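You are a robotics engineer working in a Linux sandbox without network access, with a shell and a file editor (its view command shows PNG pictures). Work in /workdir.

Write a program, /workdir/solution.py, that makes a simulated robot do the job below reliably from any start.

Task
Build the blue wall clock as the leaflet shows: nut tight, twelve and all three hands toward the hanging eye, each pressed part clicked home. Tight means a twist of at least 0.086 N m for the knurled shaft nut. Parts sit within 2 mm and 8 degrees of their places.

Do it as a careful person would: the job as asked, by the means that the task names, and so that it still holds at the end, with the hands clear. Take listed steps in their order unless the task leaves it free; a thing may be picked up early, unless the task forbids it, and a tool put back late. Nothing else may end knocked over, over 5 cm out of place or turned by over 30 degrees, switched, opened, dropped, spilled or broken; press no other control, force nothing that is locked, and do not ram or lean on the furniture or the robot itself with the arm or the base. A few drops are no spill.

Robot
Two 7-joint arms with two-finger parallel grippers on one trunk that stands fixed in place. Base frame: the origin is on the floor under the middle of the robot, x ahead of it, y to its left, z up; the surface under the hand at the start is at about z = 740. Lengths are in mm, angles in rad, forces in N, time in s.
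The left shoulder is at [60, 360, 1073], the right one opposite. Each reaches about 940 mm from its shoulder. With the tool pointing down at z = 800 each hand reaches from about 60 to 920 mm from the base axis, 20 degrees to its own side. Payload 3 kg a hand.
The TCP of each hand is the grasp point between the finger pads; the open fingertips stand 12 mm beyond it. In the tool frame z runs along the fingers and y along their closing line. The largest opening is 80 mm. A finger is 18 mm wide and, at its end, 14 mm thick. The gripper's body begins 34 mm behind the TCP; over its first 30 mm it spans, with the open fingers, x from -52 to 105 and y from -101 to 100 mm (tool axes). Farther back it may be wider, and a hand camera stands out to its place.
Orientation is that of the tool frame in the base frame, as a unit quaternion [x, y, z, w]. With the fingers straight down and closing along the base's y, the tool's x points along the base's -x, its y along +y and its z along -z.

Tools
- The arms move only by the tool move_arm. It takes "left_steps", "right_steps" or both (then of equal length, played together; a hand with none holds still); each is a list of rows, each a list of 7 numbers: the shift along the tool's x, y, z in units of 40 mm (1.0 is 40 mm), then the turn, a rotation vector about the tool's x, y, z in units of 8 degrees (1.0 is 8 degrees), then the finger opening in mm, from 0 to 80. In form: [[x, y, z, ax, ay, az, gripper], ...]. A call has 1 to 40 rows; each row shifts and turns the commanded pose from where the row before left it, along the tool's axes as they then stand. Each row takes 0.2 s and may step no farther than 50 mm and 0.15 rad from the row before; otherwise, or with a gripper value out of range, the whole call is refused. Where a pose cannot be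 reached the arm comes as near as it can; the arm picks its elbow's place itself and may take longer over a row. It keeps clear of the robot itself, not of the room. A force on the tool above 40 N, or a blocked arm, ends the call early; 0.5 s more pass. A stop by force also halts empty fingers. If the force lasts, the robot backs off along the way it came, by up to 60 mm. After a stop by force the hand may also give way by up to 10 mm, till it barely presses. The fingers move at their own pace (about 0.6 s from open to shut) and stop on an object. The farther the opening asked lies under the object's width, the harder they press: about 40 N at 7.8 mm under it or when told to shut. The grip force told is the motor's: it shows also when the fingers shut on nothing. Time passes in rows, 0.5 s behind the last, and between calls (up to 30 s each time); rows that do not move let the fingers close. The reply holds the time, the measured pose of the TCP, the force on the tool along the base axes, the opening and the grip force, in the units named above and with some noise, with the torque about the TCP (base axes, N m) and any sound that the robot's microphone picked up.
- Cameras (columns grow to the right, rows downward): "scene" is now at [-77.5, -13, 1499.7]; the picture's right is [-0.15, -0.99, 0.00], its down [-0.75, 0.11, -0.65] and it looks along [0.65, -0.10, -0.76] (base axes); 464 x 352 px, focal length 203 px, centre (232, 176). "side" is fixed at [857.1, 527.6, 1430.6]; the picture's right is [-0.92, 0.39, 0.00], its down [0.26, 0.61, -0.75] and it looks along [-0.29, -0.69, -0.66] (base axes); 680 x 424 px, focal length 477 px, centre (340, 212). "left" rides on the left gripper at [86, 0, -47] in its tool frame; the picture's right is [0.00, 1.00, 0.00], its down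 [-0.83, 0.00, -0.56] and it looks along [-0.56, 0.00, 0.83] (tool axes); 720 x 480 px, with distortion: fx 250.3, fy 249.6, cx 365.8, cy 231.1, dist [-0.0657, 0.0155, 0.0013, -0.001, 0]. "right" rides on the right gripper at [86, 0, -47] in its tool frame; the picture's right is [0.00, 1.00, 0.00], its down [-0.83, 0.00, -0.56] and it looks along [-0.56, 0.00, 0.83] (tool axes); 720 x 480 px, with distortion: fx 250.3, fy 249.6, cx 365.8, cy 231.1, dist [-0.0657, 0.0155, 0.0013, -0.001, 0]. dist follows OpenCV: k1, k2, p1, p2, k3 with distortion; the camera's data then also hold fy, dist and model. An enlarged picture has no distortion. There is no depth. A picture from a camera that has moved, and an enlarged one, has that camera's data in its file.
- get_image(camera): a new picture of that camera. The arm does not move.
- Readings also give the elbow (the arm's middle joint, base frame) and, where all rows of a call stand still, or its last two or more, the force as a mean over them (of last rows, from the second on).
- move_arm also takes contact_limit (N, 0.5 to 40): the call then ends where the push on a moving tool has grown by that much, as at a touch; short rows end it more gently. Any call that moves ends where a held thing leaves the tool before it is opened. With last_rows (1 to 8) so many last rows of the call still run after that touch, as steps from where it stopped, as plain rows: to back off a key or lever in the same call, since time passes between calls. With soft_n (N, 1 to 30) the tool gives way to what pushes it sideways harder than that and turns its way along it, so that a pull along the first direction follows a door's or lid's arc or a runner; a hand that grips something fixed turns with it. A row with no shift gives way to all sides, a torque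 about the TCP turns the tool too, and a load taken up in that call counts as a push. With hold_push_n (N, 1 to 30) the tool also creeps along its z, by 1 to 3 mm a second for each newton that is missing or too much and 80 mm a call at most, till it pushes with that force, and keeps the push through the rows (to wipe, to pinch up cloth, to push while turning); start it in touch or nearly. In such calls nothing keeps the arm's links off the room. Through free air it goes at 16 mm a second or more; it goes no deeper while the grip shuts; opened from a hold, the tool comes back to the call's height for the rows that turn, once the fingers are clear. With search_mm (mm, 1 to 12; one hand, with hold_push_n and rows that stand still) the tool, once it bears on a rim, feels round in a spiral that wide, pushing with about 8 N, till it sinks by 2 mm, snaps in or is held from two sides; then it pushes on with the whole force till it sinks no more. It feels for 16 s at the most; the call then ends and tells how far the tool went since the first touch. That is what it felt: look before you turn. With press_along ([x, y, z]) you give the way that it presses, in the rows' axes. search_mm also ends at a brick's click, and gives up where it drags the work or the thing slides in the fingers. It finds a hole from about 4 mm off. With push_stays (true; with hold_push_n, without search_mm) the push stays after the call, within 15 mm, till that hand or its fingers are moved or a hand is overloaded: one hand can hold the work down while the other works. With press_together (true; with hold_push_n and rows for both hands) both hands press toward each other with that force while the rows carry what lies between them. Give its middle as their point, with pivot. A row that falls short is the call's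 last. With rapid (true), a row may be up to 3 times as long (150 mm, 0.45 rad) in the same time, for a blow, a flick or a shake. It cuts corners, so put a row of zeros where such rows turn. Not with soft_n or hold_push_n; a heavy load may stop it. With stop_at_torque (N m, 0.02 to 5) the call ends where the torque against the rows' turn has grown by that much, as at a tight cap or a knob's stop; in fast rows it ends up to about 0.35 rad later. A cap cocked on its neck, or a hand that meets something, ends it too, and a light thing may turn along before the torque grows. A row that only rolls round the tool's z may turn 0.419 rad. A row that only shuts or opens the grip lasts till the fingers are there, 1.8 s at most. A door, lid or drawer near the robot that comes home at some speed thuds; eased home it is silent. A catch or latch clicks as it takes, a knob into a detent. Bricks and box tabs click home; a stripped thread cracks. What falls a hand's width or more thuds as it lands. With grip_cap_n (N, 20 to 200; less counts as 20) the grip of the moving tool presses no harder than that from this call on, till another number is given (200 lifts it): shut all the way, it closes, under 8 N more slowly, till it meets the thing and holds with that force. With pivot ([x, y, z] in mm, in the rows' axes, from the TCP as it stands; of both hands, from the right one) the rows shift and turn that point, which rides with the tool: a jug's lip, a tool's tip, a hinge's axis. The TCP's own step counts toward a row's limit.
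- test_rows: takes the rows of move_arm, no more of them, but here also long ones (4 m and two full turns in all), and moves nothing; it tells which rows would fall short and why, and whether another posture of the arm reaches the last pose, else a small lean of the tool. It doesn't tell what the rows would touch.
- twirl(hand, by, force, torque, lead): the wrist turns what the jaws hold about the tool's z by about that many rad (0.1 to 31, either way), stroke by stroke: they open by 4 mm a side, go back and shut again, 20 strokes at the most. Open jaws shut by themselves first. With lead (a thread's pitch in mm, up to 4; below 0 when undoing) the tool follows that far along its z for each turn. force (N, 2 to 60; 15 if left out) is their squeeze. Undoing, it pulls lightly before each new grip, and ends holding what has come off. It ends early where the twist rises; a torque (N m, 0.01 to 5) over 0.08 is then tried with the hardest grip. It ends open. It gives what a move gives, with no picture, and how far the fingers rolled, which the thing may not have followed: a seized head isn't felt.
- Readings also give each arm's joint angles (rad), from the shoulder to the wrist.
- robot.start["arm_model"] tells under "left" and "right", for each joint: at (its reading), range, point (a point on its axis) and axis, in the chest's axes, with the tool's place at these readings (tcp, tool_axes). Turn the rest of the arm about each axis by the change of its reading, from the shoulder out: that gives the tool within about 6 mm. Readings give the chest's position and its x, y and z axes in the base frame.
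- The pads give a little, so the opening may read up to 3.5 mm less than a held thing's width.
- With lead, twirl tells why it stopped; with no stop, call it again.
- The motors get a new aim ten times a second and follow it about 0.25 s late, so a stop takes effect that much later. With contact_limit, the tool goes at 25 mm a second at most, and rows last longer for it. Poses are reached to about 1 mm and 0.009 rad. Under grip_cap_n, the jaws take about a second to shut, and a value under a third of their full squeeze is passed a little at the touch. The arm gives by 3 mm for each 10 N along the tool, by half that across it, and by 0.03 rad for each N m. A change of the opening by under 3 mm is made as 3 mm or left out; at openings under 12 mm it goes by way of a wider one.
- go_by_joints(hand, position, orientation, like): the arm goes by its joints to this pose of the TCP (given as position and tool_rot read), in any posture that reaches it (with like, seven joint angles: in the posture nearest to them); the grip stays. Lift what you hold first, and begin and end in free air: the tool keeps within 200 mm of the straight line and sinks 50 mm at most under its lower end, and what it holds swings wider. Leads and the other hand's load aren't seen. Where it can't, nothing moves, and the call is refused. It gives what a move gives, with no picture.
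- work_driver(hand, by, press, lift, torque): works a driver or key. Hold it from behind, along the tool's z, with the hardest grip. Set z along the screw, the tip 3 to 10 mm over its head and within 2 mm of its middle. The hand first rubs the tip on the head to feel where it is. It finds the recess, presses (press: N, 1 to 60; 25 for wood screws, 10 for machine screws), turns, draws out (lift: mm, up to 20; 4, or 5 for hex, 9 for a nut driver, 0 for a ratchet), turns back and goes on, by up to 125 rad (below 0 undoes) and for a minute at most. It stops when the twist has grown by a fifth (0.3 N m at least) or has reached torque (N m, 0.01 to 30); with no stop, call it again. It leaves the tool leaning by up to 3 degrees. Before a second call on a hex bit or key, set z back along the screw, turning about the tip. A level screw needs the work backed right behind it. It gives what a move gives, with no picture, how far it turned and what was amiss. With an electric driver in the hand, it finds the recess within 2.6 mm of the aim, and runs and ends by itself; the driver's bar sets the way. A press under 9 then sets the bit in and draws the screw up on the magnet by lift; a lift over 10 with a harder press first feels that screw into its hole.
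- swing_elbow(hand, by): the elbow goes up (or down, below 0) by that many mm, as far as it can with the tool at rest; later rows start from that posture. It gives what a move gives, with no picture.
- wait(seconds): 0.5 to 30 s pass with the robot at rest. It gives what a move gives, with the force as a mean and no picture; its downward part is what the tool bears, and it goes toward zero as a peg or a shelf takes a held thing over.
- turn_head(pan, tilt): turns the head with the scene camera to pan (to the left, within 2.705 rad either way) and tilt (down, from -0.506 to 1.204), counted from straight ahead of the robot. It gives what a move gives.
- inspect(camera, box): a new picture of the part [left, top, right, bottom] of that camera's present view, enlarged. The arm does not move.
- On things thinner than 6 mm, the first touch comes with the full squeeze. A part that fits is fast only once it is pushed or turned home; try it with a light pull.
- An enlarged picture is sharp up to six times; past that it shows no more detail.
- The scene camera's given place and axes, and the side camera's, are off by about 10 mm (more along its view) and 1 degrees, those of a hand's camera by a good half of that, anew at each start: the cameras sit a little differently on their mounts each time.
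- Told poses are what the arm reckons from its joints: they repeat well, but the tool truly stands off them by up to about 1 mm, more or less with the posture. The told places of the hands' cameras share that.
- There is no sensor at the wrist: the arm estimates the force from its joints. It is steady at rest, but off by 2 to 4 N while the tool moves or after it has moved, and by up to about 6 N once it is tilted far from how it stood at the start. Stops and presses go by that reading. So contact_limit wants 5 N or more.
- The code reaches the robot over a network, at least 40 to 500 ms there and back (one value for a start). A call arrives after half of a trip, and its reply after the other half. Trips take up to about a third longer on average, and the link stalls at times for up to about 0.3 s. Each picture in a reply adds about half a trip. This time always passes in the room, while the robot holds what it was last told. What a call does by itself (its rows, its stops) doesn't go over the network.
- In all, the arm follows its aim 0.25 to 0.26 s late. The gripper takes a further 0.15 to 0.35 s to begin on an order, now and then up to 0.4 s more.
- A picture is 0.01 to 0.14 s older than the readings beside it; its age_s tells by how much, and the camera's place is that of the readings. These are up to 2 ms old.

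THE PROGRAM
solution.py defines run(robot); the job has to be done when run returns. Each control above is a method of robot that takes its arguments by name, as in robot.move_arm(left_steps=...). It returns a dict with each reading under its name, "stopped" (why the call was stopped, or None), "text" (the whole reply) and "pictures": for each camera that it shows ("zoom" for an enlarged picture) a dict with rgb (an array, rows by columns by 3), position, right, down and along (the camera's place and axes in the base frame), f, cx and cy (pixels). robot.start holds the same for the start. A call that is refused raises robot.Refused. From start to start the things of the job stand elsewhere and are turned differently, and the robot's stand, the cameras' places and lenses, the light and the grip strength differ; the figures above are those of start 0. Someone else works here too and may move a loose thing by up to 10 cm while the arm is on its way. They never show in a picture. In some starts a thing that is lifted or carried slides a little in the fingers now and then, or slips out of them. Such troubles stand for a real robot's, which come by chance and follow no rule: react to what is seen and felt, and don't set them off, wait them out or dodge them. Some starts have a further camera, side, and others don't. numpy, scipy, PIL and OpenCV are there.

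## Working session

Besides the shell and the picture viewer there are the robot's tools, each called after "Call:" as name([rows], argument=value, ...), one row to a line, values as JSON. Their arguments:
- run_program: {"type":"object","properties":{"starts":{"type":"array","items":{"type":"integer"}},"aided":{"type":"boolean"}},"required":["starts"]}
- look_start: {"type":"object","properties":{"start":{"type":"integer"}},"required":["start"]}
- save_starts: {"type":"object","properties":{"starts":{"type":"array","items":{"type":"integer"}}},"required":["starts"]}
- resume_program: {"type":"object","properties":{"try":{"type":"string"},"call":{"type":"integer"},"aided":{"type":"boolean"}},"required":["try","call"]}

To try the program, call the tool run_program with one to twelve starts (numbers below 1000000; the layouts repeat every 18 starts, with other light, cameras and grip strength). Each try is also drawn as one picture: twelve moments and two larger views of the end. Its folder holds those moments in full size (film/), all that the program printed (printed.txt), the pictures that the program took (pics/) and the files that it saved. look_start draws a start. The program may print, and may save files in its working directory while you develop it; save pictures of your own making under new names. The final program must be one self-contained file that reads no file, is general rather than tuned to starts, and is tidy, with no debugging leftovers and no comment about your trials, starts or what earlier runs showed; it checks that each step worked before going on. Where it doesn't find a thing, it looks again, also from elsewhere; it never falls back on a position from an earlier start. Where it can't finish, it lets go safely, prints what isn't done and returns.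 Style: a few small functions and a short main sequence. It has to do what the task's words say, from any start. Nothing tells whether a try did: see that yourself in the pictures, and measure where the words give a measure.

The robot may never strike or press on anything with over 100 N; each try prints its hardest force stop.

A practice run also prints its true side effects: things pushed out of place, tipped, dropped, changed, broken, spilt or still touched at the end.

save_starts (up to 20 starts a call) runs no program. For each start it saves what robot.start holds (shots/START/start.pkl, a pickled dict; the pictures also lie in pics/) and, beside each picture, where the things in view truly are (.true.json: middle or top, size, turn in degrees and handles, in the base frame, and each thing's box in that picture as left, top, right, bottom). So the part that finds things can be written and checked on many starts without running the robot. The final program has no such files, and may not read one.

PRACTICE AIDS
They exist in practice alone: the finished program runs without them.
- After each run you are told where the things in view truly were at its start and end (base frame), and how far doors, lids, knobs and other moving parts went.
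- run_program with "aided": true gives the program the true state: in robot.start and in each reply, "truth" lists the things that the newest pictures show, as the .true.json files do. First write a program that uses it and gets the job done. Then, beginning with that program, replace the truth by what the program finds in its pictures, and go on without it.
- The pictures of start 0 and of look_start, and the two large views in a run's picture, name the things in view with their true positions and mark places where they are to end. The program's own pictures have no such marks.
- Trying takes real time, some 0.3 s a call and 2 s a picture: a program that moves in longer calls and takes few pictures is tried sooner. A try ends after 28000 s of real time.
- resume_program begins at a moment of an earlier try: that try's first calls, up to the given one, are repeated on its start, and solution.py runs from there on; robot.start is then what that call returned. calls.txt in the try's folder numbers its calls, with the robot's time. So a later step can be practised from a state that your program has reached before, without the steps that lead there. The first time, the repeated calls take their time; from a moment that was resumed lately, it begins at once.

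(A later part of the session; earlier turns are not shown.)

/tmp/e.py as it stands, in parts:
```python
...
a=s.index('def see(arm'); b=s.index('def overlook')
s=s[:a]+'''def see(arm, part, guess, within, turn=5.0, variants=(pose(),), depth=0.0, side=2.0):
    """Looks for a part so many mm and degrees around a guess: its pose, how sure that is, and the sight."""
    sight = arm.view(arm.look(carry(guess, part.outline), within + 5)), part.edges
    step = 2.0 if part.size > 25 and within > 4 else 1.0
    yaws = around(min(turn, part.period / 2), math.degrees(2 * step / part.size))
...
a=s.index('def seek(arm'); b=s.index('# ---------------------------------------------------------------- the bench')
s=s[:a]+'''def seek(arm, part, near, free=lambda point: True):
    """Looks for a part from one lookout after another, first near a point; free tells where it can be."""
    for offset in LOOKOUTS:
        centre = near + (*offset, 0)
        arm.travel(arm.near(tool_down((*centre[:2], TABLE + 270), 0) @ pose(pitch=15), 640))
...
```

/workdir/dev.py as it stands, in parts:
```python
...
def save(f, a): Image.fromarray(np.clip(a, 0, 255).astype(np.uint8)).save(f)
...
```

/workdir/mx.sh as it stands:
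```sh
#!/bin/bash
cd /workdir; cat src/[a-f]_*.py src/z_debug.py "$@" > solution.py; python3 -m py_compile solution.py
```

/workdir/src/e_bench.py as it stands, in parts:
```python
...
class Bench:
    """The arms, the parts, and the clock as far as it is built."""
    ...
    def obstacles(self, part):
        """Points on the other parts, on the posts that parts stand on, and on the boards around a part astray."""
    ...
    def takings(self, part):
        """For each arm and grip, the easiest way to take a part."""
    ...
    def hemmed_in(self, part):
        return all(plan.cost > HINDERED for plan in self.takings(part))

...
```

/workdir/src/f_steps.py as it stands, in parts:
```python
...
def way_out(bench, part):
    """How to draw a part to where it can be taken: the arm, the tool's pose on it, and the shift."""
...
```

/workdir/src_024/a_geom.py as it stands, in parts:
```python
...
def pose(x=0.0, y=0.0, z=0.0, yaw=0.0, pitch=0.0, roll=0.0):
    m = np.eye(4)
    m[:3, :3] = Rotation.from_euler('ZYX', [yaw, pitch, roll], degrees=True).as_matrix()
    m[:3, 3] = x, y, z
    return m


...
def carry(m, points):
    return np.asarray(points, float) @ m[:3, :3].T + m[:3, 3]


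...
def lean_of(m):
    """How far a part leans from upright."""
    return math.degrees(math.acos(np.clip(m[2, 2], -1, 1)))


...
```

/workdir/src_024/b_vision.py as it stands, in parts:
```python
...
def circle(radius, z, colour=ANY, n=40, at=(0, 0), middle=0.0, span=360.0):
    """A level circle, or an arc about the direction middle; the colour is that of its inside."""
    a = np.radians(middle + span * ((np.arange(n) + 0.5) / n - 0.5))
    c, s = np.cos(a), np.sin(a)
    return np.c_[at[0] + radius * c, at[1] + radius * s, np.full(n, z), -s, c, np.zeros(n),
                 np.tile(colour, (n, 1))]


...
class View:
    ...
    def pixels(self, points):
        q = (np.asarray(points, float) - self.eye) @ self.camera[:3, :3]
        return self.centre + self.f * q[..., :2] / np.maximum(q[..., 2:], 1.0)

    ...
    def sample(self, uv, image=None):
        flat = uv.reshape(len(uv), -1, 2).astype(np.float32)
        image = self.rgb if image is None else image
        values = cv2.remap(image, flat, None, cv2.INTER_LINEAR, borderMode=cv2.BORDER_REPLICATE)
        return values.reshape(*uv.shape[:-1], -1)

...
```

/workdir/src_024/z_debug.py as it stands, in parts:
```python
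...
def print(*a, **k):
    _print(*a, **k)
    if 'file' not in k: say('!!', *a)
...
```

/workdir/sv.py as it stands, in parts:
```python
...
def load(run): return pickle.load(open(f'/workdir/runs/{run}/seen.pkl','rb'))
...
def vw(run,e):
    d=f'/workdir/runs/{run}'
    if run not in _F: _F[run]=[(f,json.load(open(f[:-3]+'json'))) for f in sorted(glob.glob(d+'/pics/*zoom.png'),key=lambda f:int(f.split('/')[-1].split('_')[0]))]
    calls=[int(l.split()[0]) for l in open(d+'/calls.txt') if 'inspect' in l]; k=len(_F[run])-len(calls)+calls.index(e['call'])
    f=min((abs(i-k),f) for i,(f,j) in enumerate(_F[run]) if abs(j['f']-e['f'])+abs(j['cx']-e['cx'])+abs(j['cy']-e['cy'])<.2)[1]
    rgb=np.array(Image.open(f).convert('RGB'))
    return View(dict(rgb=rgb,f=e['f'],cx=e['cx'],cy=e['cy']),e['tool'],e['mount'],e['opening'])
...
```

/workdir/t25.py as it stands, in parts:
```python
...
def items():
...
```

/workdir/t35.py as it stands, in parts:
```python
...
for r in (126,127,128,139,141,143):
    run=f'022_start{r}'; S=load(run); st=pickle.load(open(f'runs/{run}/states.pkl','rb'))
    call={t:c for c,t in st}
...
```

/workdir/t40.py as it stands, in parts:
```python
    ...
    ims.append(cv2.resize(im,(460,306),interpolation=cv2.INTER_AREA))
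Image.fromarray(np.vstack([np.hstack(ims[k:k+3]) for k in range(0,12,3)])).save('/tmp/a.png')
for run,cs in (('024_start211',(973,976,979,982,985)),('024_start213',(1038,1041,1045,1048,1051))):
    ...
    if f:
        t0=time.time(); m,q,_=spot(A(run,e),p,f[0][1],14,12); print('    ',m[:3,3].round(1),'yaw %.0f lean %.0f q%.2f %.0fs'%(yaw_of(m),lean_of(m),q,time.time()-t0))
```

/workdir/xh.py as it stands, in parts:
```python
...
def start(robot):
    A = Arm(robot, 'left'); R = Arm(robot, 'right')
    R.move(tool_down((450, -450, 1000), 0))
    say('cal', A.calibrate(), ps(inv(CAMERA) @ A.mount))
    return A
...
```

```bash
cd /workdir; grep -H "==== .*draw_out" runs/024_*/log.txt | cut -c1-140; cat replay.py
```

```text
runs/024_start198/log.txt:==== #484 draw_out stud at 3 clock [703.56 -39.81 740.02 | -107.7 0.0 -0.0]
runs/024_start198/log.txt:==== #754 draw_out stud at 9 clock [707.98 -38.51 741.15 | -109.4 0.0 -0.0]
runs/024_start198/log.txt:==== #803 draw_out stud at 9 clock [665.56 -83.91 746.74 | -134.0 0.0 -0.0]
runs/024_start198/log.txt:==== #938 draw_out short hand clock [665.68 -60.36 746.90 | -145.9 -0.0 -0.0]
runs/024_start198/log.txt:==== #951 draw_out short hand clock [665.68 -60.36 746.90 | -145.9 -0.0 -0.0]
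runs/024_start198/log.txt:==== #983 draw_out short hand clock [665.76 -60.50 746.94 | -145.9 -0.0 -0.0]
runs/024_start198/log.txt:==== #996 draw_out short hand clock [665.76 -60.50 746.94 | -145.9 -0.0 -0.0]
runs/024_start198/log.txt:==== #1049 draw_out short hand clock [672.10 -49.86 747.13 | -147.4 -0.0 -0.0]
runs/024_start198/log.txt:==== #1104 draw_out short hand clock [672.35 -49.79 747.05 | -147.4 -0.0 -0.0]
runs/024_start198/log.txt:==== #1330 draw_out sweep hand clock [675.58 -46.28 746.99 | -158.5 -0.0 0.0]
runs/024_start198/log.txt:==== #1370 draw_out sweep hand clock [675.58 -46.28 746.99 | -158.5 -0.0 0.0]
runs/024_start199/log.txt:==== #460 draw_out stud at 3 clock [625.94 7.30 739.66 | -81.2 0.0 0.0]
runs/024_start199/log.txt:==== #516 draw_out stud at 3 clock [625.94 7.30 739.66 | -81.2 0.0 0.0]
runs/024_start199/log.txt:==== #735 draw_out short hand clock [657.73 -12.67 739.49 | -121.6 -0.0 0.0]
runs/024_start199/log.txt:==== #750 draw_out short hand clock [657.73 -12.67 739.49 | -121.6 -0.0 0.0]
runs/024_start199/log.txt:==== #783 draw_out short hand clock [654.22 -11.85 739.60 | -125.0 -0.0 0.0]
runs/024_start199/log.txt:==== #799 draw_out short hand clock [654.22 -11.85 739.60 | -125.0 -0.0 0.0]
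runs/024_start199/log.txt:==== #832 draw_out short hand clock [654.22 -11.85 739.60 | -125.0 -0.0 0.0]
runs/024_start199/log.txt:==== #845 draw_out short hand clock [654.22 -11.85 739.60 | -125.0 -0.0 0.0]
runs/024_start199/log.txt:==== #870 draw_out short hand clock [654.22 -11.85 739.60 | -125.0 -0.0 0.0]
runs/024_start199/log.txt:==== #883 draw_out short hand clock [654.22 -11.85 739.60 | -125.0 -0.0 0.0]
runs/024_start199/log.txt:==== #914 draw_out short hand clock [654.22 -11.85 739.60 | -125.0 -0.0 0.0]
runs/024_start199/log.txt:==== #931 draw_out short hand clock [654.22 -11.85 739.60 | -125.0 -0.0 0.0]
runs/024_start199/log.txt:==== #956 draw_out short hand clock [654.22 -11.85 739.60 | -125.0 -0.0 0.0]
runs/024_start199/log.txt:==== #972 draw_out short hand clock [654.22 -11.85 739.60 | -125.0 -0.0 0.0]
runs/024_start199/log.txt:==== #996 draw_out short hand clock [654.22 -11.85 739.60 | -125.0 -0.0 0.0]
runs/024_start199/log.txt:==== #1010 draw_out short hand clock [654.22 -11.85 739.60 | -125.0 -0.0 0.0]
runs/024_start199/log.txt:==== #1042 draw_out short hand clock [654.22 -11.85 739.60 | -125.0 -0.0 0.0]
runs/024_start199/log.txt:==== #1054 draw_out short hand clock [654.22 -11.85 739.60 | -125.0 -0.0 0.0]
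runs/024_start199/log.txt:==== #1092 draw_out short hand clock [654.22 -11.85 739.60 | -125.0 -0.0 0.0]
runs/024_start199/log.txt:==== #1107 draw_out short hand clock [654.22 -11.85 739.60 | -125.0 -0.0 0.0]
runs/024_start203/log.txt:==== #240 draw_out brass washer clock [711.33 133.07 740.38 | -87.3 0.0 0.0]
runs/024_start203/log.txt:==== #248 draw_out brass washer clock [711.33 133.07 740.38 | -87.3 0.0 0.0]
runs/024_start203/log.txt:==== #270 draw_out brass washer clock [710.48 129.28 740.03 | -87.9 0.0 0.0]
runs/024_start203/log.txt:==== #279 draw_out brass washer clock [710.48 129.28 740.03 | -87.9 0.0 0.0]
runs/024_start203/log.txt:==== #306 draw_out brass washer clock [711.02 129.11 740.21 | -87.9 0.0 0.0]
runs/024_start203/log.txt:==== #315 draw_out brass washer clock [711.02 129.11 740.21 | -87.9 0.0 0.0]
runs/024_start203/log.txt:==== #342 draw_out brass washer clock [711.05 129.13 740.34 | -87.5 0.0 0.0]
runs/024_start203/log.txt:==== #351 draw_out brass washer clock [711.05 129.13 740.34 | -87.5 0.0 0.0]
runs/024_start203/log.txt:==== #378 draw_out brass washer clock [711.23 128.67 740.40 | -87.1 0.0 0.0]
runs/024_start203/log.txt:==== #387 draw_out brass washer clock [711.23 128.67 740.40 | -87.1 0.0 0.0]
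runs/024_start203/log.txt:==== #408 draw_out brass washer clock [711.10 129.03 740.70 | -87.9 0.0 0.0]
runs/024_start203/log.txt:==== #417 draw_out brass washer clock [711.10 129.03 740.70 | -87.9 0.0 0.0]
runs/024_start203/log.txt:==== #440 draw_out brass washer clock [711.10 129.12 740.08 | -87.8 0.0 0.0]
runs/024_start203/log.txt:==== #461 draw_out brass washer clock [710.79 128.95 739.74 | -87.4 0.0 0.0]
runs/024_start203/log.txt:==== #469 draw_out brass washer clock [710.79 128.95 739.74 | -87.4 0.0 0.0]
runs/024_start203/log.txt:==== #498 draw_out brass washer clock [711.00 128.79 740.70 | -87.4 0.0 0.0]
runs/024_start203/log.txt:==== #506 draw_out brass washer clock [711.00 128.79 740.70 | -87.4 0.0 0.0]
runs/024_start203/log.txt:==== #534 draw_out brass washer clock [711.15 128.36 740.06 | -87.3 0.0 0.0]
runs/024_start203/log.txt:==== #543 draw_out brass washer clock [711.15 128.36 740.06 | -87.3 0.0 0.0]
runs/024_start204/log.txt:==== #685 draw_out sweep hand clock [729.16 87.29 741.68 | -74.7 0.0 -0.0]
runs/024_start204/log.txt:==== #703 draw_out sweep hand clock [729.16 87.29 741.68 | -74.7 0.0 -0.0]
runs/024_start204/log.txt:==== #741 draw_out sweep hand clock [729.16 87.29 741.68 | -74.7 0.0 -0.0]
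runs/024_start204/log.txt:==== #759 draw_out sweep hand clock [729.16 87.29 741.68 | -74.7 0.0 -0.0]
runs/024_start204/log.txt:==== #808 draw_out sweep hand clock [729.16 87.29 741.68 | -74.7 0.0 -0.0]
runs/024_start204/log.txt:==== #826 draw_out sweep hand clock [729.16 87.29 741.68 | -74.7 0.0 -0.0]
runs/024_start204/log.txt:==== #874 draw_out sweep hand clock [727.66 89.56 741.55 | -74.9 0.0 -0.0]
runs/024_start204/log.txt:==== #893 draw_out sweep hand clock [727.66 89.56 741.55 | -74.9 0.0 -0.0]
runs/024_start204/log.txt:==== #945 draw_out sweep hand clock [727.83 89.31 740.57 | -74.8 0.0 -0.0]
runs/024_start204/log.txt:==== #964 draw_out sweep hand clock [727.83 89.31 740.57 | -74.8 0.0 -0.0]
runs/024_start204/log.txt:==== #1016 draw_out sweep hand clock [728.54 89.51 740.87 | -74.7 0.0 -0.0]
runs/024_start204/log.txt:==== #1040 draw_out sweep hand clock [728.54 89.51 740.87 | -74.7 0.0 -0.0]
runs/024_start204/log.txt:==== #1090 draw_out sweep hand clock [728.54 89.51 740.87 | -74.7 0.0 -0.0]
runs/024_start204/log.txt:==== #1109 draw_out sweep hand clock [728.54 89.51 740.87 | -74.7 0.0 -0.0]
runs/024_start204/log.txt:==== #1155 draw_out sweep hand clock [728.54 89.51 740.87 | -74.7 0.0 -0.0]
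runs/024_start204/log.txt:==== #1174 draw_out sweep hand clock [728.54 89.51 740.87 | -74.7 0.0 -0.0]
runs/024_start204/log.txt:==== #1227 draw_out sweep hand clock [728.74 90.72 740.29 | -74.8 0.0 -0.0]
runs/024_start204/log.txt:==== #1246 draw_out sweep hand clock [728.74 90.72 740.29 | -74.8 0.0 -0.0]
runs/024_start208/log.txt:==== #243 draw_out rubber washer clock [743.32 53.87 740.29 | -90.3 -0.0 0.0]
runs/024_start208/log.txt:==== #254 draw_out rubber washer clock [743.32 53.87 740.29 | -90.3 -0.0 0.0]
runs/024_start208/log.txt:==== #281 draw_out rubber washer clock [750.67 55.21 739.88 | -95.3 -0.0 0.0]
runs/024_start208/log.txt:==== #290 draw_out rubber washer clock [750.67 55.21 739.88 | -95.3 -0.0 0.0]
runs/024_start208/log.txt:==== #317 draw_out rubber washer clock [756.22 60.17 739.29 | -100.1 -0.0 0.0]
runs/024_start208/log.txt:==== #326 draw_out rubber washer clock [756.22 60.17 739.29 | -100.1 -0.0 0.0]
runs/024_start208/log.txt:==== #355 draw_out rubber washer clock [759.50 62.20 739.84 | -101.1 -0.0 0.0]
runs/024_start208/log.txt:==== #364 draw_out rubber washer clock [759.50 62.20 739.84 | -101.1 -0.0 0.0]
runs/024_start208/log.txt:==== #393 draw_out rubber washer clock [768.73 63.49 740.15 | -107.5 -0.0 0.0]
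runs/024_start208/log.txt:==== #406 draw_out rubber washer clock [768.73 63.49 740.15 | -107.5 -0.0 0.0]
runs/024_start208/log.txt:==== #432 draw_out rubber washer clock [774.72 64.46 740.03 | -112.0 -0.0 0.0]
runs/024_start208/log.txt:==== #440 draw_out rubber washer clock [774.72 64.46 740.03 | -112.0 -0.0 0.0]
runs/024_start208/log.txt:==== #470 draw_out rubber washer clock [776.08 63.44 740.14 | -113.1 -0.0 0.0]
runs/024_start208/log.txt:==== #482 draw_out rubber washer clock [776.08 63.44 740.14 | -113.1 -0.0 0.0]
runs/024_start208/log.txt:==== #512 draw_out rubber washer clock [778.84 63.77 739.77 | -113.0 -0.0 0.0]
runs/024_start208/log.txt:==== #520 draw_out rubber washer clock [778.84 63.77 739.77 | -113.0 -0.0 0.0]
runs/024_start208/log.txt:==== #551 draw_out rubber washer clock [779.06 63.64 740.48 | -113.1 -0.0 0.0]
runs/024_start208/log.txt:==== #563 draw_out rubber washer clock [779.06 63.64 740.48 | -113.1 -0.0 0.0]
runs/024_start209/log.txt:==== #556 draw_out stud at 9 clock [710.45 67.09 739.53 | -86.5 0.0 -0.0]
runs/024_start209/log.txt:==== #573 draw_out stud at 9 clock [710.45 67.09 739.53 | -86.5 0.0 -0.0]
runs/024_start209/log.txt:==== #600 draw_out stud at 9 clock [710.45 67.09 739.53 | -86.5 0.0 -0.0]
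runs/024_start209/log.txt:==== #614 draw_out stud at 9 clock [710.45 67.09 739.53 | -86.5 0.0 -0.0]
runs/024_start210/log.txt:==== #708 draw_out sweep hand clock [595.08 98.18 741.45 | -77.3 -0.0 0.0]
runs/024_start210/log.txt:==== #721 draw_out sweep hand clock [595.08 98.18 741.45 | -77.3 -0.0 0.0]
runs/024_start210/log.txt:==== #769 draw_out sweep hand clock [595.08 98.18 741.45 | -77.3 -0.0 0.0]
runs/024_start211/log.txt:==== #441 draw_out stud at 12 clock [742.01 124.67 740.65 | -97.8 -0.0 0.0]
runs/024_start211/log.txt:==== #453 draw_out stud at 12 clock [742.01 124.67 740.65 | -97.8 -0.0 0.0]
runs/024_start211/log.txt:==== #643 draw_out stud at 3 clock [745.64 122.28 741.77 | -90.8 -0.0 0.0]
runs/024_start212/log.txt:==== #306 draw_out nut clock [711.15 147.32 740.04 | -77.8 -0.0 0.0]
runs/024_start212/log.txt:==== #321 draw_out nut clock [711.15 147.32 740.04 | -77.8 -0.0 0.0]
runs/024_start212/log.txt:==== #352 draw_out nut clock [713.24 146.72 740.50 | -78.0 -0.0 0.0]
runs/024_start212/log.txt:==== #368 draw_out nut clock [713.24 146.72 740.50 | -78.0 -0.0 0.0]
runs/024_start212/log.txt:==== #392 draw_out nut clock [714.57 146.38 740.06 | -78.1 -0.0 0.0]
runs/024_start212/log.txt:==== #405 draw_out nut clock [714.57 146.38 740.06 | -78.1 -0.0 0.0]
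runs/024_start213/log.txt:==== #658 draw_out short hand clock [630.78 -51.52 740.94 | -87.3 -0.0 0.0]
runs/024_start213/log.txt:==== #672 draw_out short hand clock [630.78 -51.52 740.94 | -87.3 -0.0 0.0]
runs/024_start213/log.txt:==== #712 draw_out short hand clock [630.78 -51.52 740.94 | -87.3 -0.0 0.0]
runs/024_start213/log.txt:==== #763 draw_out short hand clock [630.78 -51.52 740.94 | -87.3 -0.0 0.0]
runs/024_start213/log.txt:==== #781 draw_out short hand clock [630.78 -51.52 740.94 | -87.3 -0.0 0.0]
runs/024_start213/log.txt:==== #810 draw_out short hand clock [630.78 -51.52 740.94 | -87.3 -0.0 0.0]
runs/024_start213/log.txt:==== #830 draw_out short hand clock [630.78 -51.52 740.94 | -87.3 -0.0 0.0]
runs/024_start213/log.txt:==== #853 draw_out short hand clock [630.78 -51.52 740.94 | -87.3 -0.0 0.0]
runs/024_start213/log.txt:==== #880 draw_out short hand clock [630.78 -51.52 740.94 | -87.3 -0.0 0.0]
runs/024_start213/log.txt:==== #907 draw_out short hand clock [630.78 -51.52 740.94 | -87.3 -0.0 0.0]
runs/024_start213/log.txt:==== #934 draw_out short hand clock [630.78 -51.52 740.94 | -87.3 -0.0 0.0]
runs/024_start214/log.txt:==== #527 draw_out stud at 6 clock [579.58 170.58 741.82 | 91.4 0.0 -0.0]
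runs/024_start214/log.txt:==== #717 draw_out short hand clock [578.91 170.26 741.75 | 90.6 0.0 -0.0]
runs/024_start214/log.txt:==== #730 draw_out short hand clock [578.91 170.26 741.75 | 90.6 0.0 -0.0]
runs/024_start214/log.txt:==== #786 draw_out short hand clock [579.09 170.22 741.63 | 90.7 0.0 -0.0]
runs/024_start214/log.txt:==== #843 draw_out short hand clock [579.02 170.37 741.73 | 90.7 0.0 -0.0]
runs/024_start214/log.txt:==== #856 draw_out short hand clock [579.02 170.37 741.73 | 90.7 0.0 -0.0]
runs/024_start214/log.txt:==== #888 draw_out short hand clock [579.04 170.53 741.64 | 90.7 0.0 -0.0]
runs/024_start214/log.txt:==== #901 draw_out short hand clock [579.04 170.53 741.64 | 90.7 0.0 -0.0]
runs/024_start214/log.txt:==== #932 draw_out short hand clock [579.15 170.26 741.66 | 90.7 0.0 -0.0]
runs/024_start214/log.txt:==== #984 draw_out short hand clock [578.98 170.29 741.57 | 90.7 0.0 -0.0]
runs/024_start214/log.txt:==== #1065 draw_out long hand clock [578.97 170.54 741.69 | 90.7 0.0 -0.0]
runs/024_start215/log.txt:==== #643 draw_out short hand clock [726.66 111.34 739.47 | -90.0 0.0 -0.0]
runs/024_start215/log.txt:==== #702 draw_out short hand clock [726.60 111.38 739.65 | -90.0 0.0 -0.0]
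runs/024_start215/log.txt:==== #763 draw_out short hand clock [726.39 110.99 739.48 | -90.0 0.0 -0.0]
runs/024_start215/log.txt:==== #787 draw_out short hand clock [726.39 110.99 739.48 | -90.0 0.0 -0.0]
# offline check of sight_up's pieces and seek's spot on stored pictures
from sv import *
class A:
    def __init__(s,run,e): s.v=vw(run,e); s.tool=e['tool']; s.mount=e['mount']
    def look(s,*a): return None
    def view(s,p): return s.v
if __name__=='__main__':
  for run,call,name,doubt in (('019_start14',29,'battery',6),('019_start14',116,'battery',6),('019_start2',247,'brass washer',22),('019_start14',164,'battery',22)):
    e=[e for e in load(run) if e['call']==call][-1]; p=P[name]; p.doubt=doubt; t0=time.time()
    m,q,_=spot(A(run,e),p,e['guess'],6,12); print(run,call,m[:3,3].round(1),round(math.degrees(math.atan2(m[1,0],m[0,0]))),round(lean_of(m)),round(q,2),round(time.time()-t0,1))
```

```bash
cd /workdir; cat sv.py | head -20; cat > t42.py <<'EOF'
from replay import *
C=[('024_start199',460),('024_start204',685),('024_start208',243),('024_start209',556),('024_start210',708),('024_start211',441),('024_start212',306),('024_start213',658),('024_start214',527),('024_start214',717),('024_start215',643),('024_start199',735)]
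class R:
    class Refused(Exception): pass
ims=[]
for run,call in C:
    SS=pickle.load(open(f'runs/{run}/states.pkl','rb')); (c,tag),S=[(k,s) for k,s in SS.items() if k[0]==call and 'draw_out' in k[1]][0]
    r=R(); r.start=pickle.load(open('shots/0/start.pkl','rb')); b=Bench(r)
    for p in b.parts: p.pose, p.source, p.home, p.inside, p.doubt, p.stand, p.sounds, p.astray = S['parts'][p.name]
    b.built=[p for p in b.parts if p.name in S['built']]; b.arm=[a for a in b.arms if a.side==S['arm']][0]
    part=[p for p in b.parts if p.name==tag[9:]][0]
    e=[e for e in load(run) if e['kind']=='wide' and e['call']<=call][-1]; v=part.view=vw(run,e)
    t0=time.time(); hem=b.hemmed_in(part); arm,tool,shift=way_out(b,part); dt=time.time()-t0
    obs=b.obstacles(part); z=part.pose[2,3]
    g=np.dstack([*np.meshgrid(np.arange(60,-60,-.3),np.arange(60,-60,-.3))[::-1],np.zeros((400,400))])+part.pose[:3,3]
    im=np.clip(v.sample(v.pixels(g)),0,255).astype(np.uint8).copy()
    px=lambda P:((60-(np.asarray(P)[...,1::-1]-part.pose[1::-1,3]))/.3).astype(np.int32)
    for u in px(obs): cv2.circle(im,tuple(map(int,u)),1,(0,255,0),-1)
    for u in px(carry(part.pose,part.outline)): cv2.circle(im,tuple(map(int,u)),1,(255,0,255),-1)
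    for u in px(carry(shift@part.pose,part.outline)): cv2.circle(im,tuple(map(int,u)),1,(255,255,0),-1)
    box=[(9,14,12),(9,-14,12),(-9,-14,12),(-9,14,12)]
    cv2.polylines(im,[px(carry(tool,box))],True,(255,0,255),1); cv2.polylines(im,[px(carry(shift@tool,box))],True,(255,255,0),1)
    p0=part.pose; part.pose=shift@p0; after=min(pl.cost for pl in b.takings(part)); part.pose=p0
    cv2.putText(im,f'{run[9:]} {part.name} {hem}',(5,15),0,.5,(255,255,255))
    print(run,part.name,part.pose[:3,3].round(),'lean %.0f'%lean_of(part.pose),hem,arm.side,shift[:2,3].round(),'after %.0f'%after,'%.1fs'%dt); ims.append(im)
Image.fromarray(np.vstack([np.hstack(ims[k:k+4]) for k in range(0,12,4)])).save('/tmp/a.png')
EOF
timeout 500 python3 -u t42.py
```

```text
from mock2 import *
import collections
P={p.name:p for p in kit()}
def load(run): return pickle.load(open(f'/workdir/runs/{run}/seen.pkl','rb'))
_F={}
def vw(run,e):
    d=f'/workdir/runs/{run}'
    if run not in _F: _F[run]=[(f,json.load(open(f[:-3]+'json'))) for f in sorted(glob.glob(d+'/pics/*zoom.png'),key=lambda f:int(f.split('/')[-1].split('_')[0]))]
    calls=[int(l.split()[0]) for l in open(d+'/calls.txt') if 'inspect' in l]; k=len(_F[run])-len(calls)+calls.index(e['call'])
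    f=min((abs(i-k),f) for i,(f,j) in enumerate(_F[run]) if abs(j['f']-e['f'])+abs(j['cx']-e['cx'])+abs(j['cy']-e['cy'])<.2)[1]
    rgb=np.array(Image.open(f).convert('RGB'))
    return View(dict(rgb=rgb,f=e['f'],cx=e['cx'],cy=e['cy']),e['tool'],e['mount'],e['opening'])
def err(T,e,m=None):
    m=e['m'] if m is None else m; p=P[e['name']]; t=min(true_poses(T,p),key=lambda t:norm((t-m)[:2,3]))
    return norm((t-m)[:2,3]), abs(wrap(math.degrees(math.atan2(m[1,0],m[0,0]))-yaw_of(t),p.period or 1e-3))
if __name__=='__main__':
    R=collections.defaultdict(lambda:([],[]))
    for d in sorted(glob.glob(f'runs/{sys.argv[1]}_start*')):
        run=d.split('/')[1]; s=int(run.split('start')[1]); T=things(s%18)
        for e in load(run):
024_start199 stud at 3 [550. -46. 746.] lean 90 False right [ 4. -7.] after 315 0.5s
024_start204 sweep hand [723.  72. 771.] lean 176 True left [-16.  28.] after 236 0.2s
024_start208 rubber washer [733. 103. 741.] lean 1 True left [-14.   8.] after 4143 0.4s
024_start209 stud at 9 [706. 123. 768.] lean 180 True left [ -0. -32.] after 107 0.3s
024_start210 sweep hand [461. -63. 743.] lean 176 True left [-16.  28.] after 177 0.3s
024_start211 stud at 12 [705.  89. 769.] lean 180 True left [ 8. 14.] after 113 0.3s
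024_start212 nut [909. -15. 737.] lean 43 True right [-0. -8.] after 51168 0.5sTraceback (most recent call last):
  File "/workdir/t42.py", line 23, in <module>
    p0=part.pose; part.pose=shift@p0; after=min(pl.cost for pl in b.takings(part)); part.pose=p0
                                            ~~~^^^^^^^^^^^^^^^^^^^^^^^^^^^^^^^^^^^
ValueError: min() iterable argument is empty
```

View /tmp/a.png

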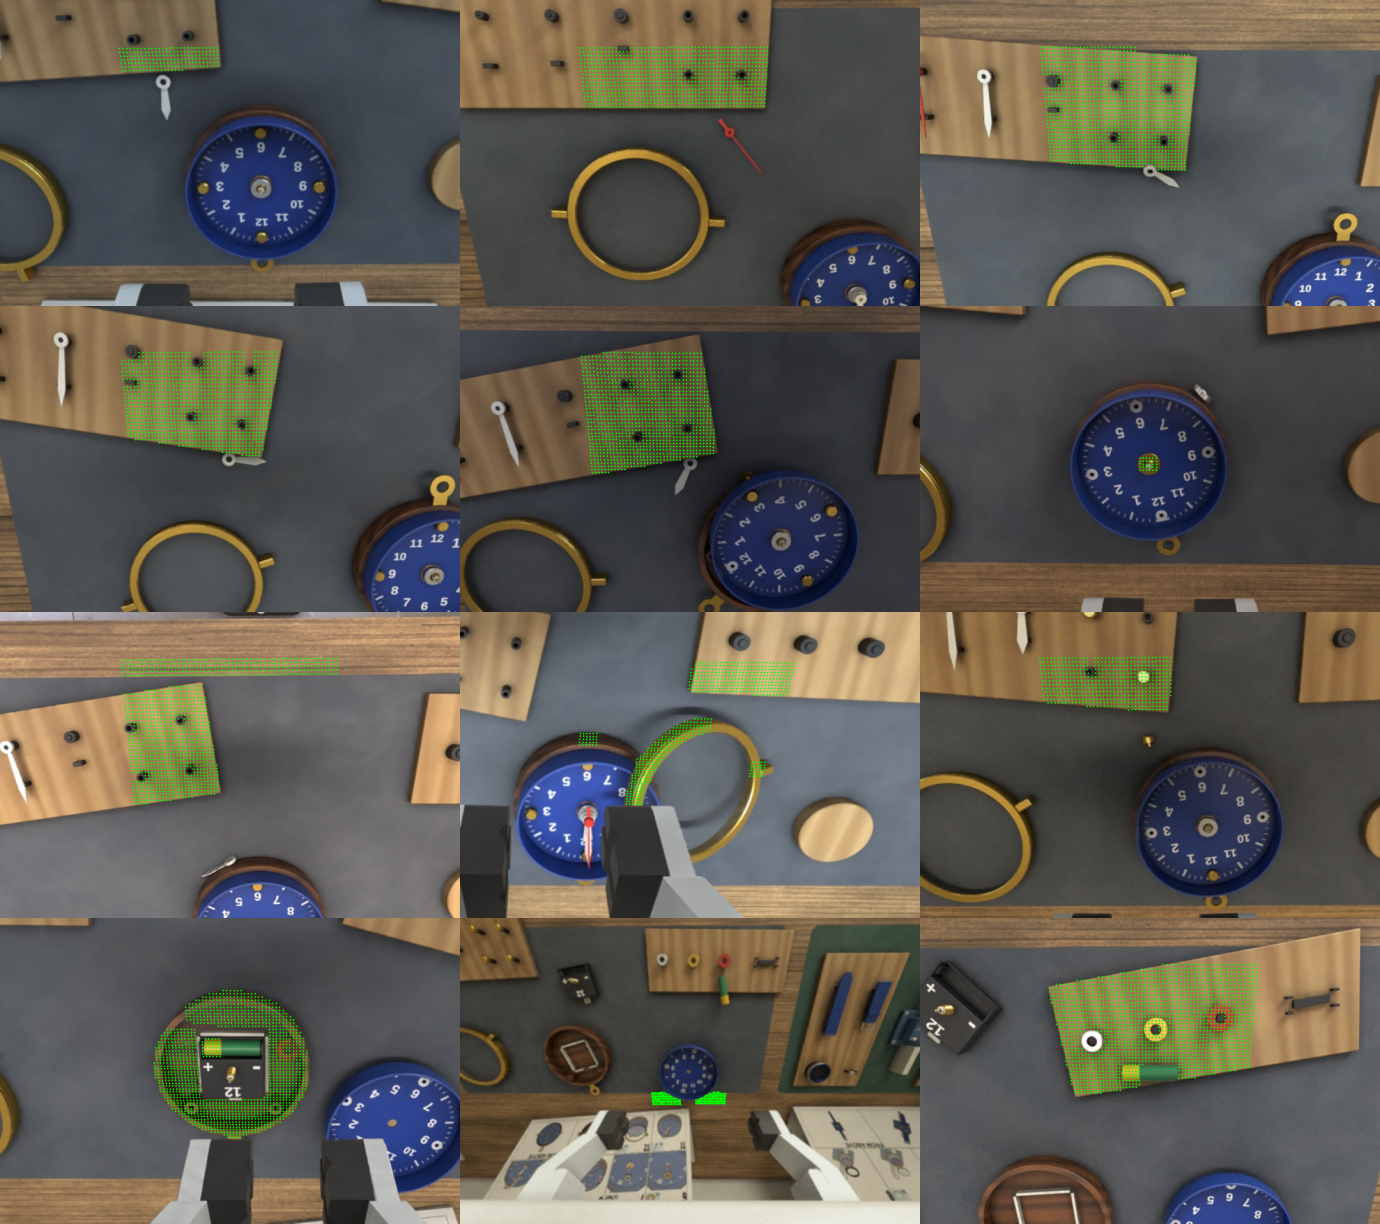

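```bash
cd /workdir; sed -i 's/after=min(pl.cost for pl in b.takings(part))/after=min((pl.cost for pl in b.takings(part)),default=-1)/' t42.py; timeout 500 python3 -u t42.py
```

```text
024_start199 stud at 3 [550. -46. 746.] lean 90 False right [ 4. -7.] after 315 0.4s
024_start204 sweep hand [723.  72. 771.] lean 176 True left [-16.  28.] after 236 0.2s
024_start208 rubber washer [733. 103. 741.] lean 1 True left [-14.   8.] after 4143 0.3s
024_start209 stud at 9 [706. 123. 768.] lean 180 True left [ -0. -32.] after 107 0.2s
024_start210 sweep hand [461. -63. 743.] lean 176 True left [-16.  28.] after 177 0.3s
024_start211 stud at 12 [705.  89. 769.] lean 180 True left [ 8. 14.] after 113 0.2s
024_start212 nut [909. -15. 737.] lean 43 True right [-0. -8.] after 51168 0.4s
024_start213 short hand [565. -80. 747.] lean 90 True right [-28. -16.] after -1 0.3s
024_start214 stud at 6 [628. 184. 771.] lean 180 True left [-8.  0.] after 161 0.2s
024_start214 short hand [430. -16. 752.] lean 0 True left [32.  0.] after 131 0.2s
024_start215 short hand [637.  27. 742.] lean 0 True left [16.  0.] after 50 0.3s
024_start199 short hand [611. -31. 768.] lean 176 True left [16. 28.] after 181 0.2s
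```

View /tmp/a.png

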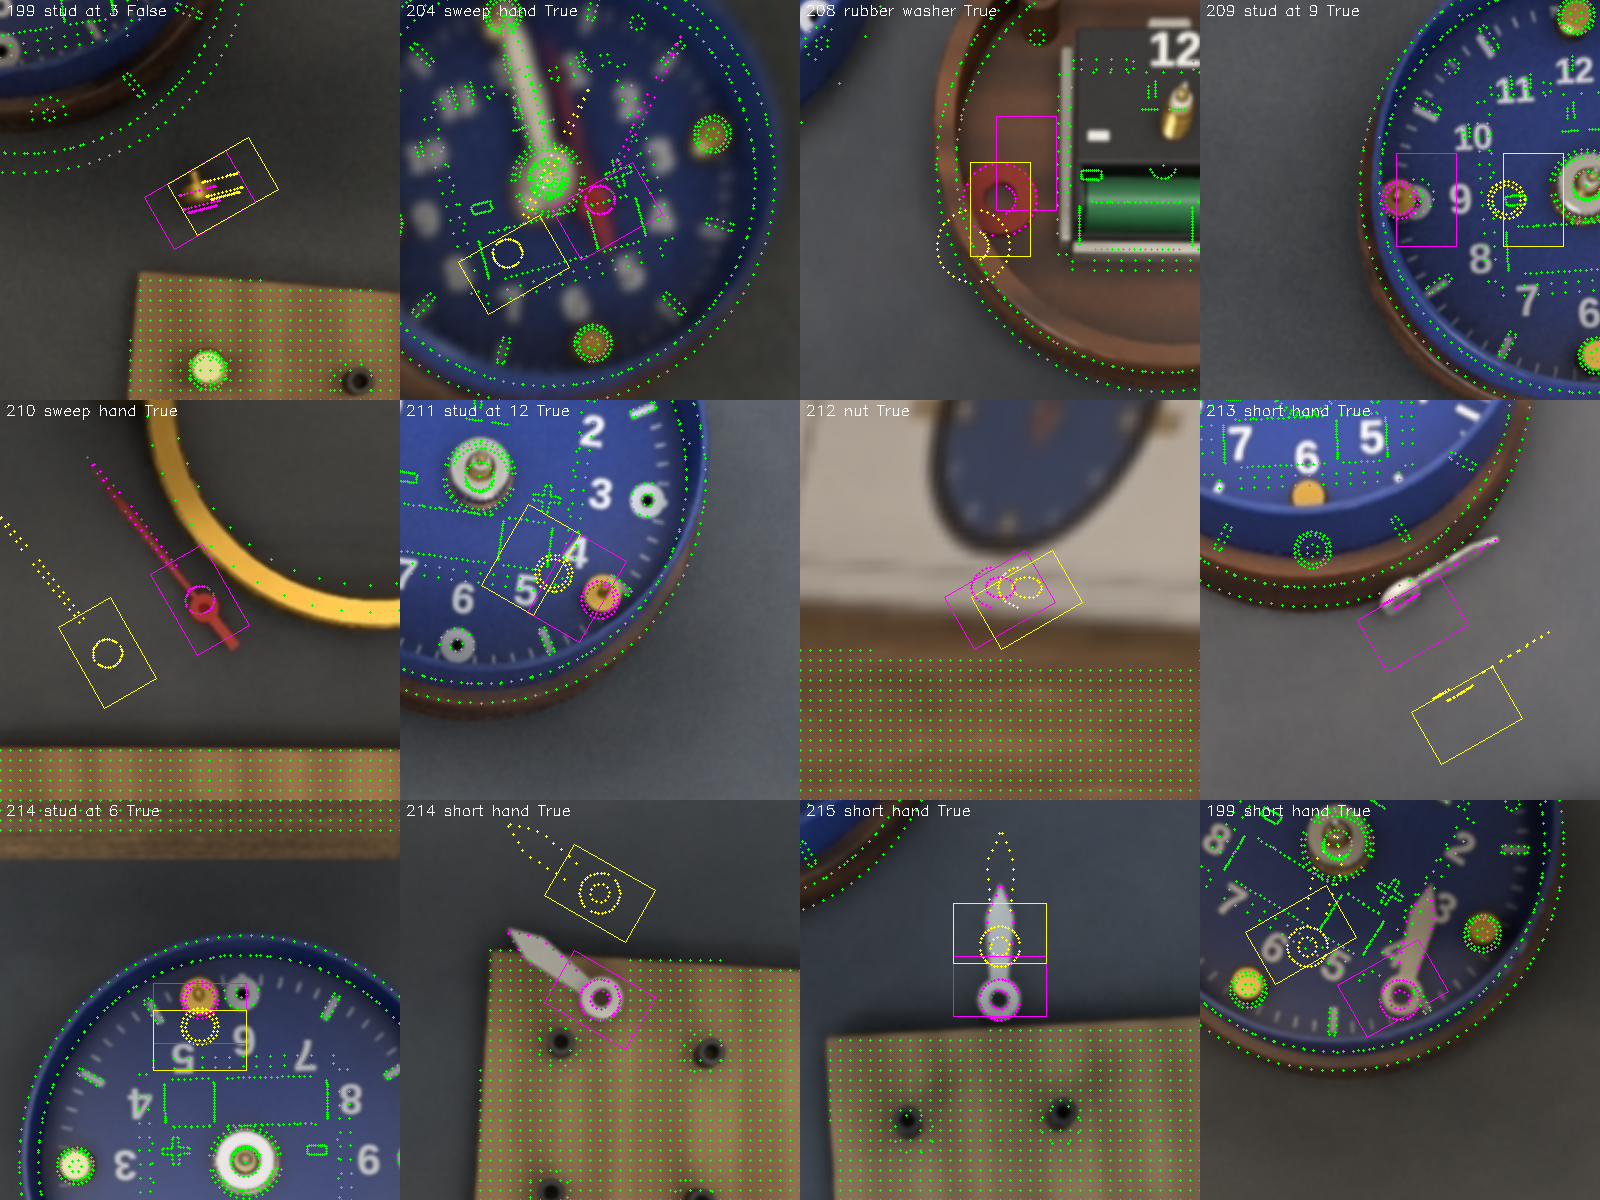

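```bash
cd /workdir; ./mx.sh; cp -r src src_025
```

```text
(no output)
```

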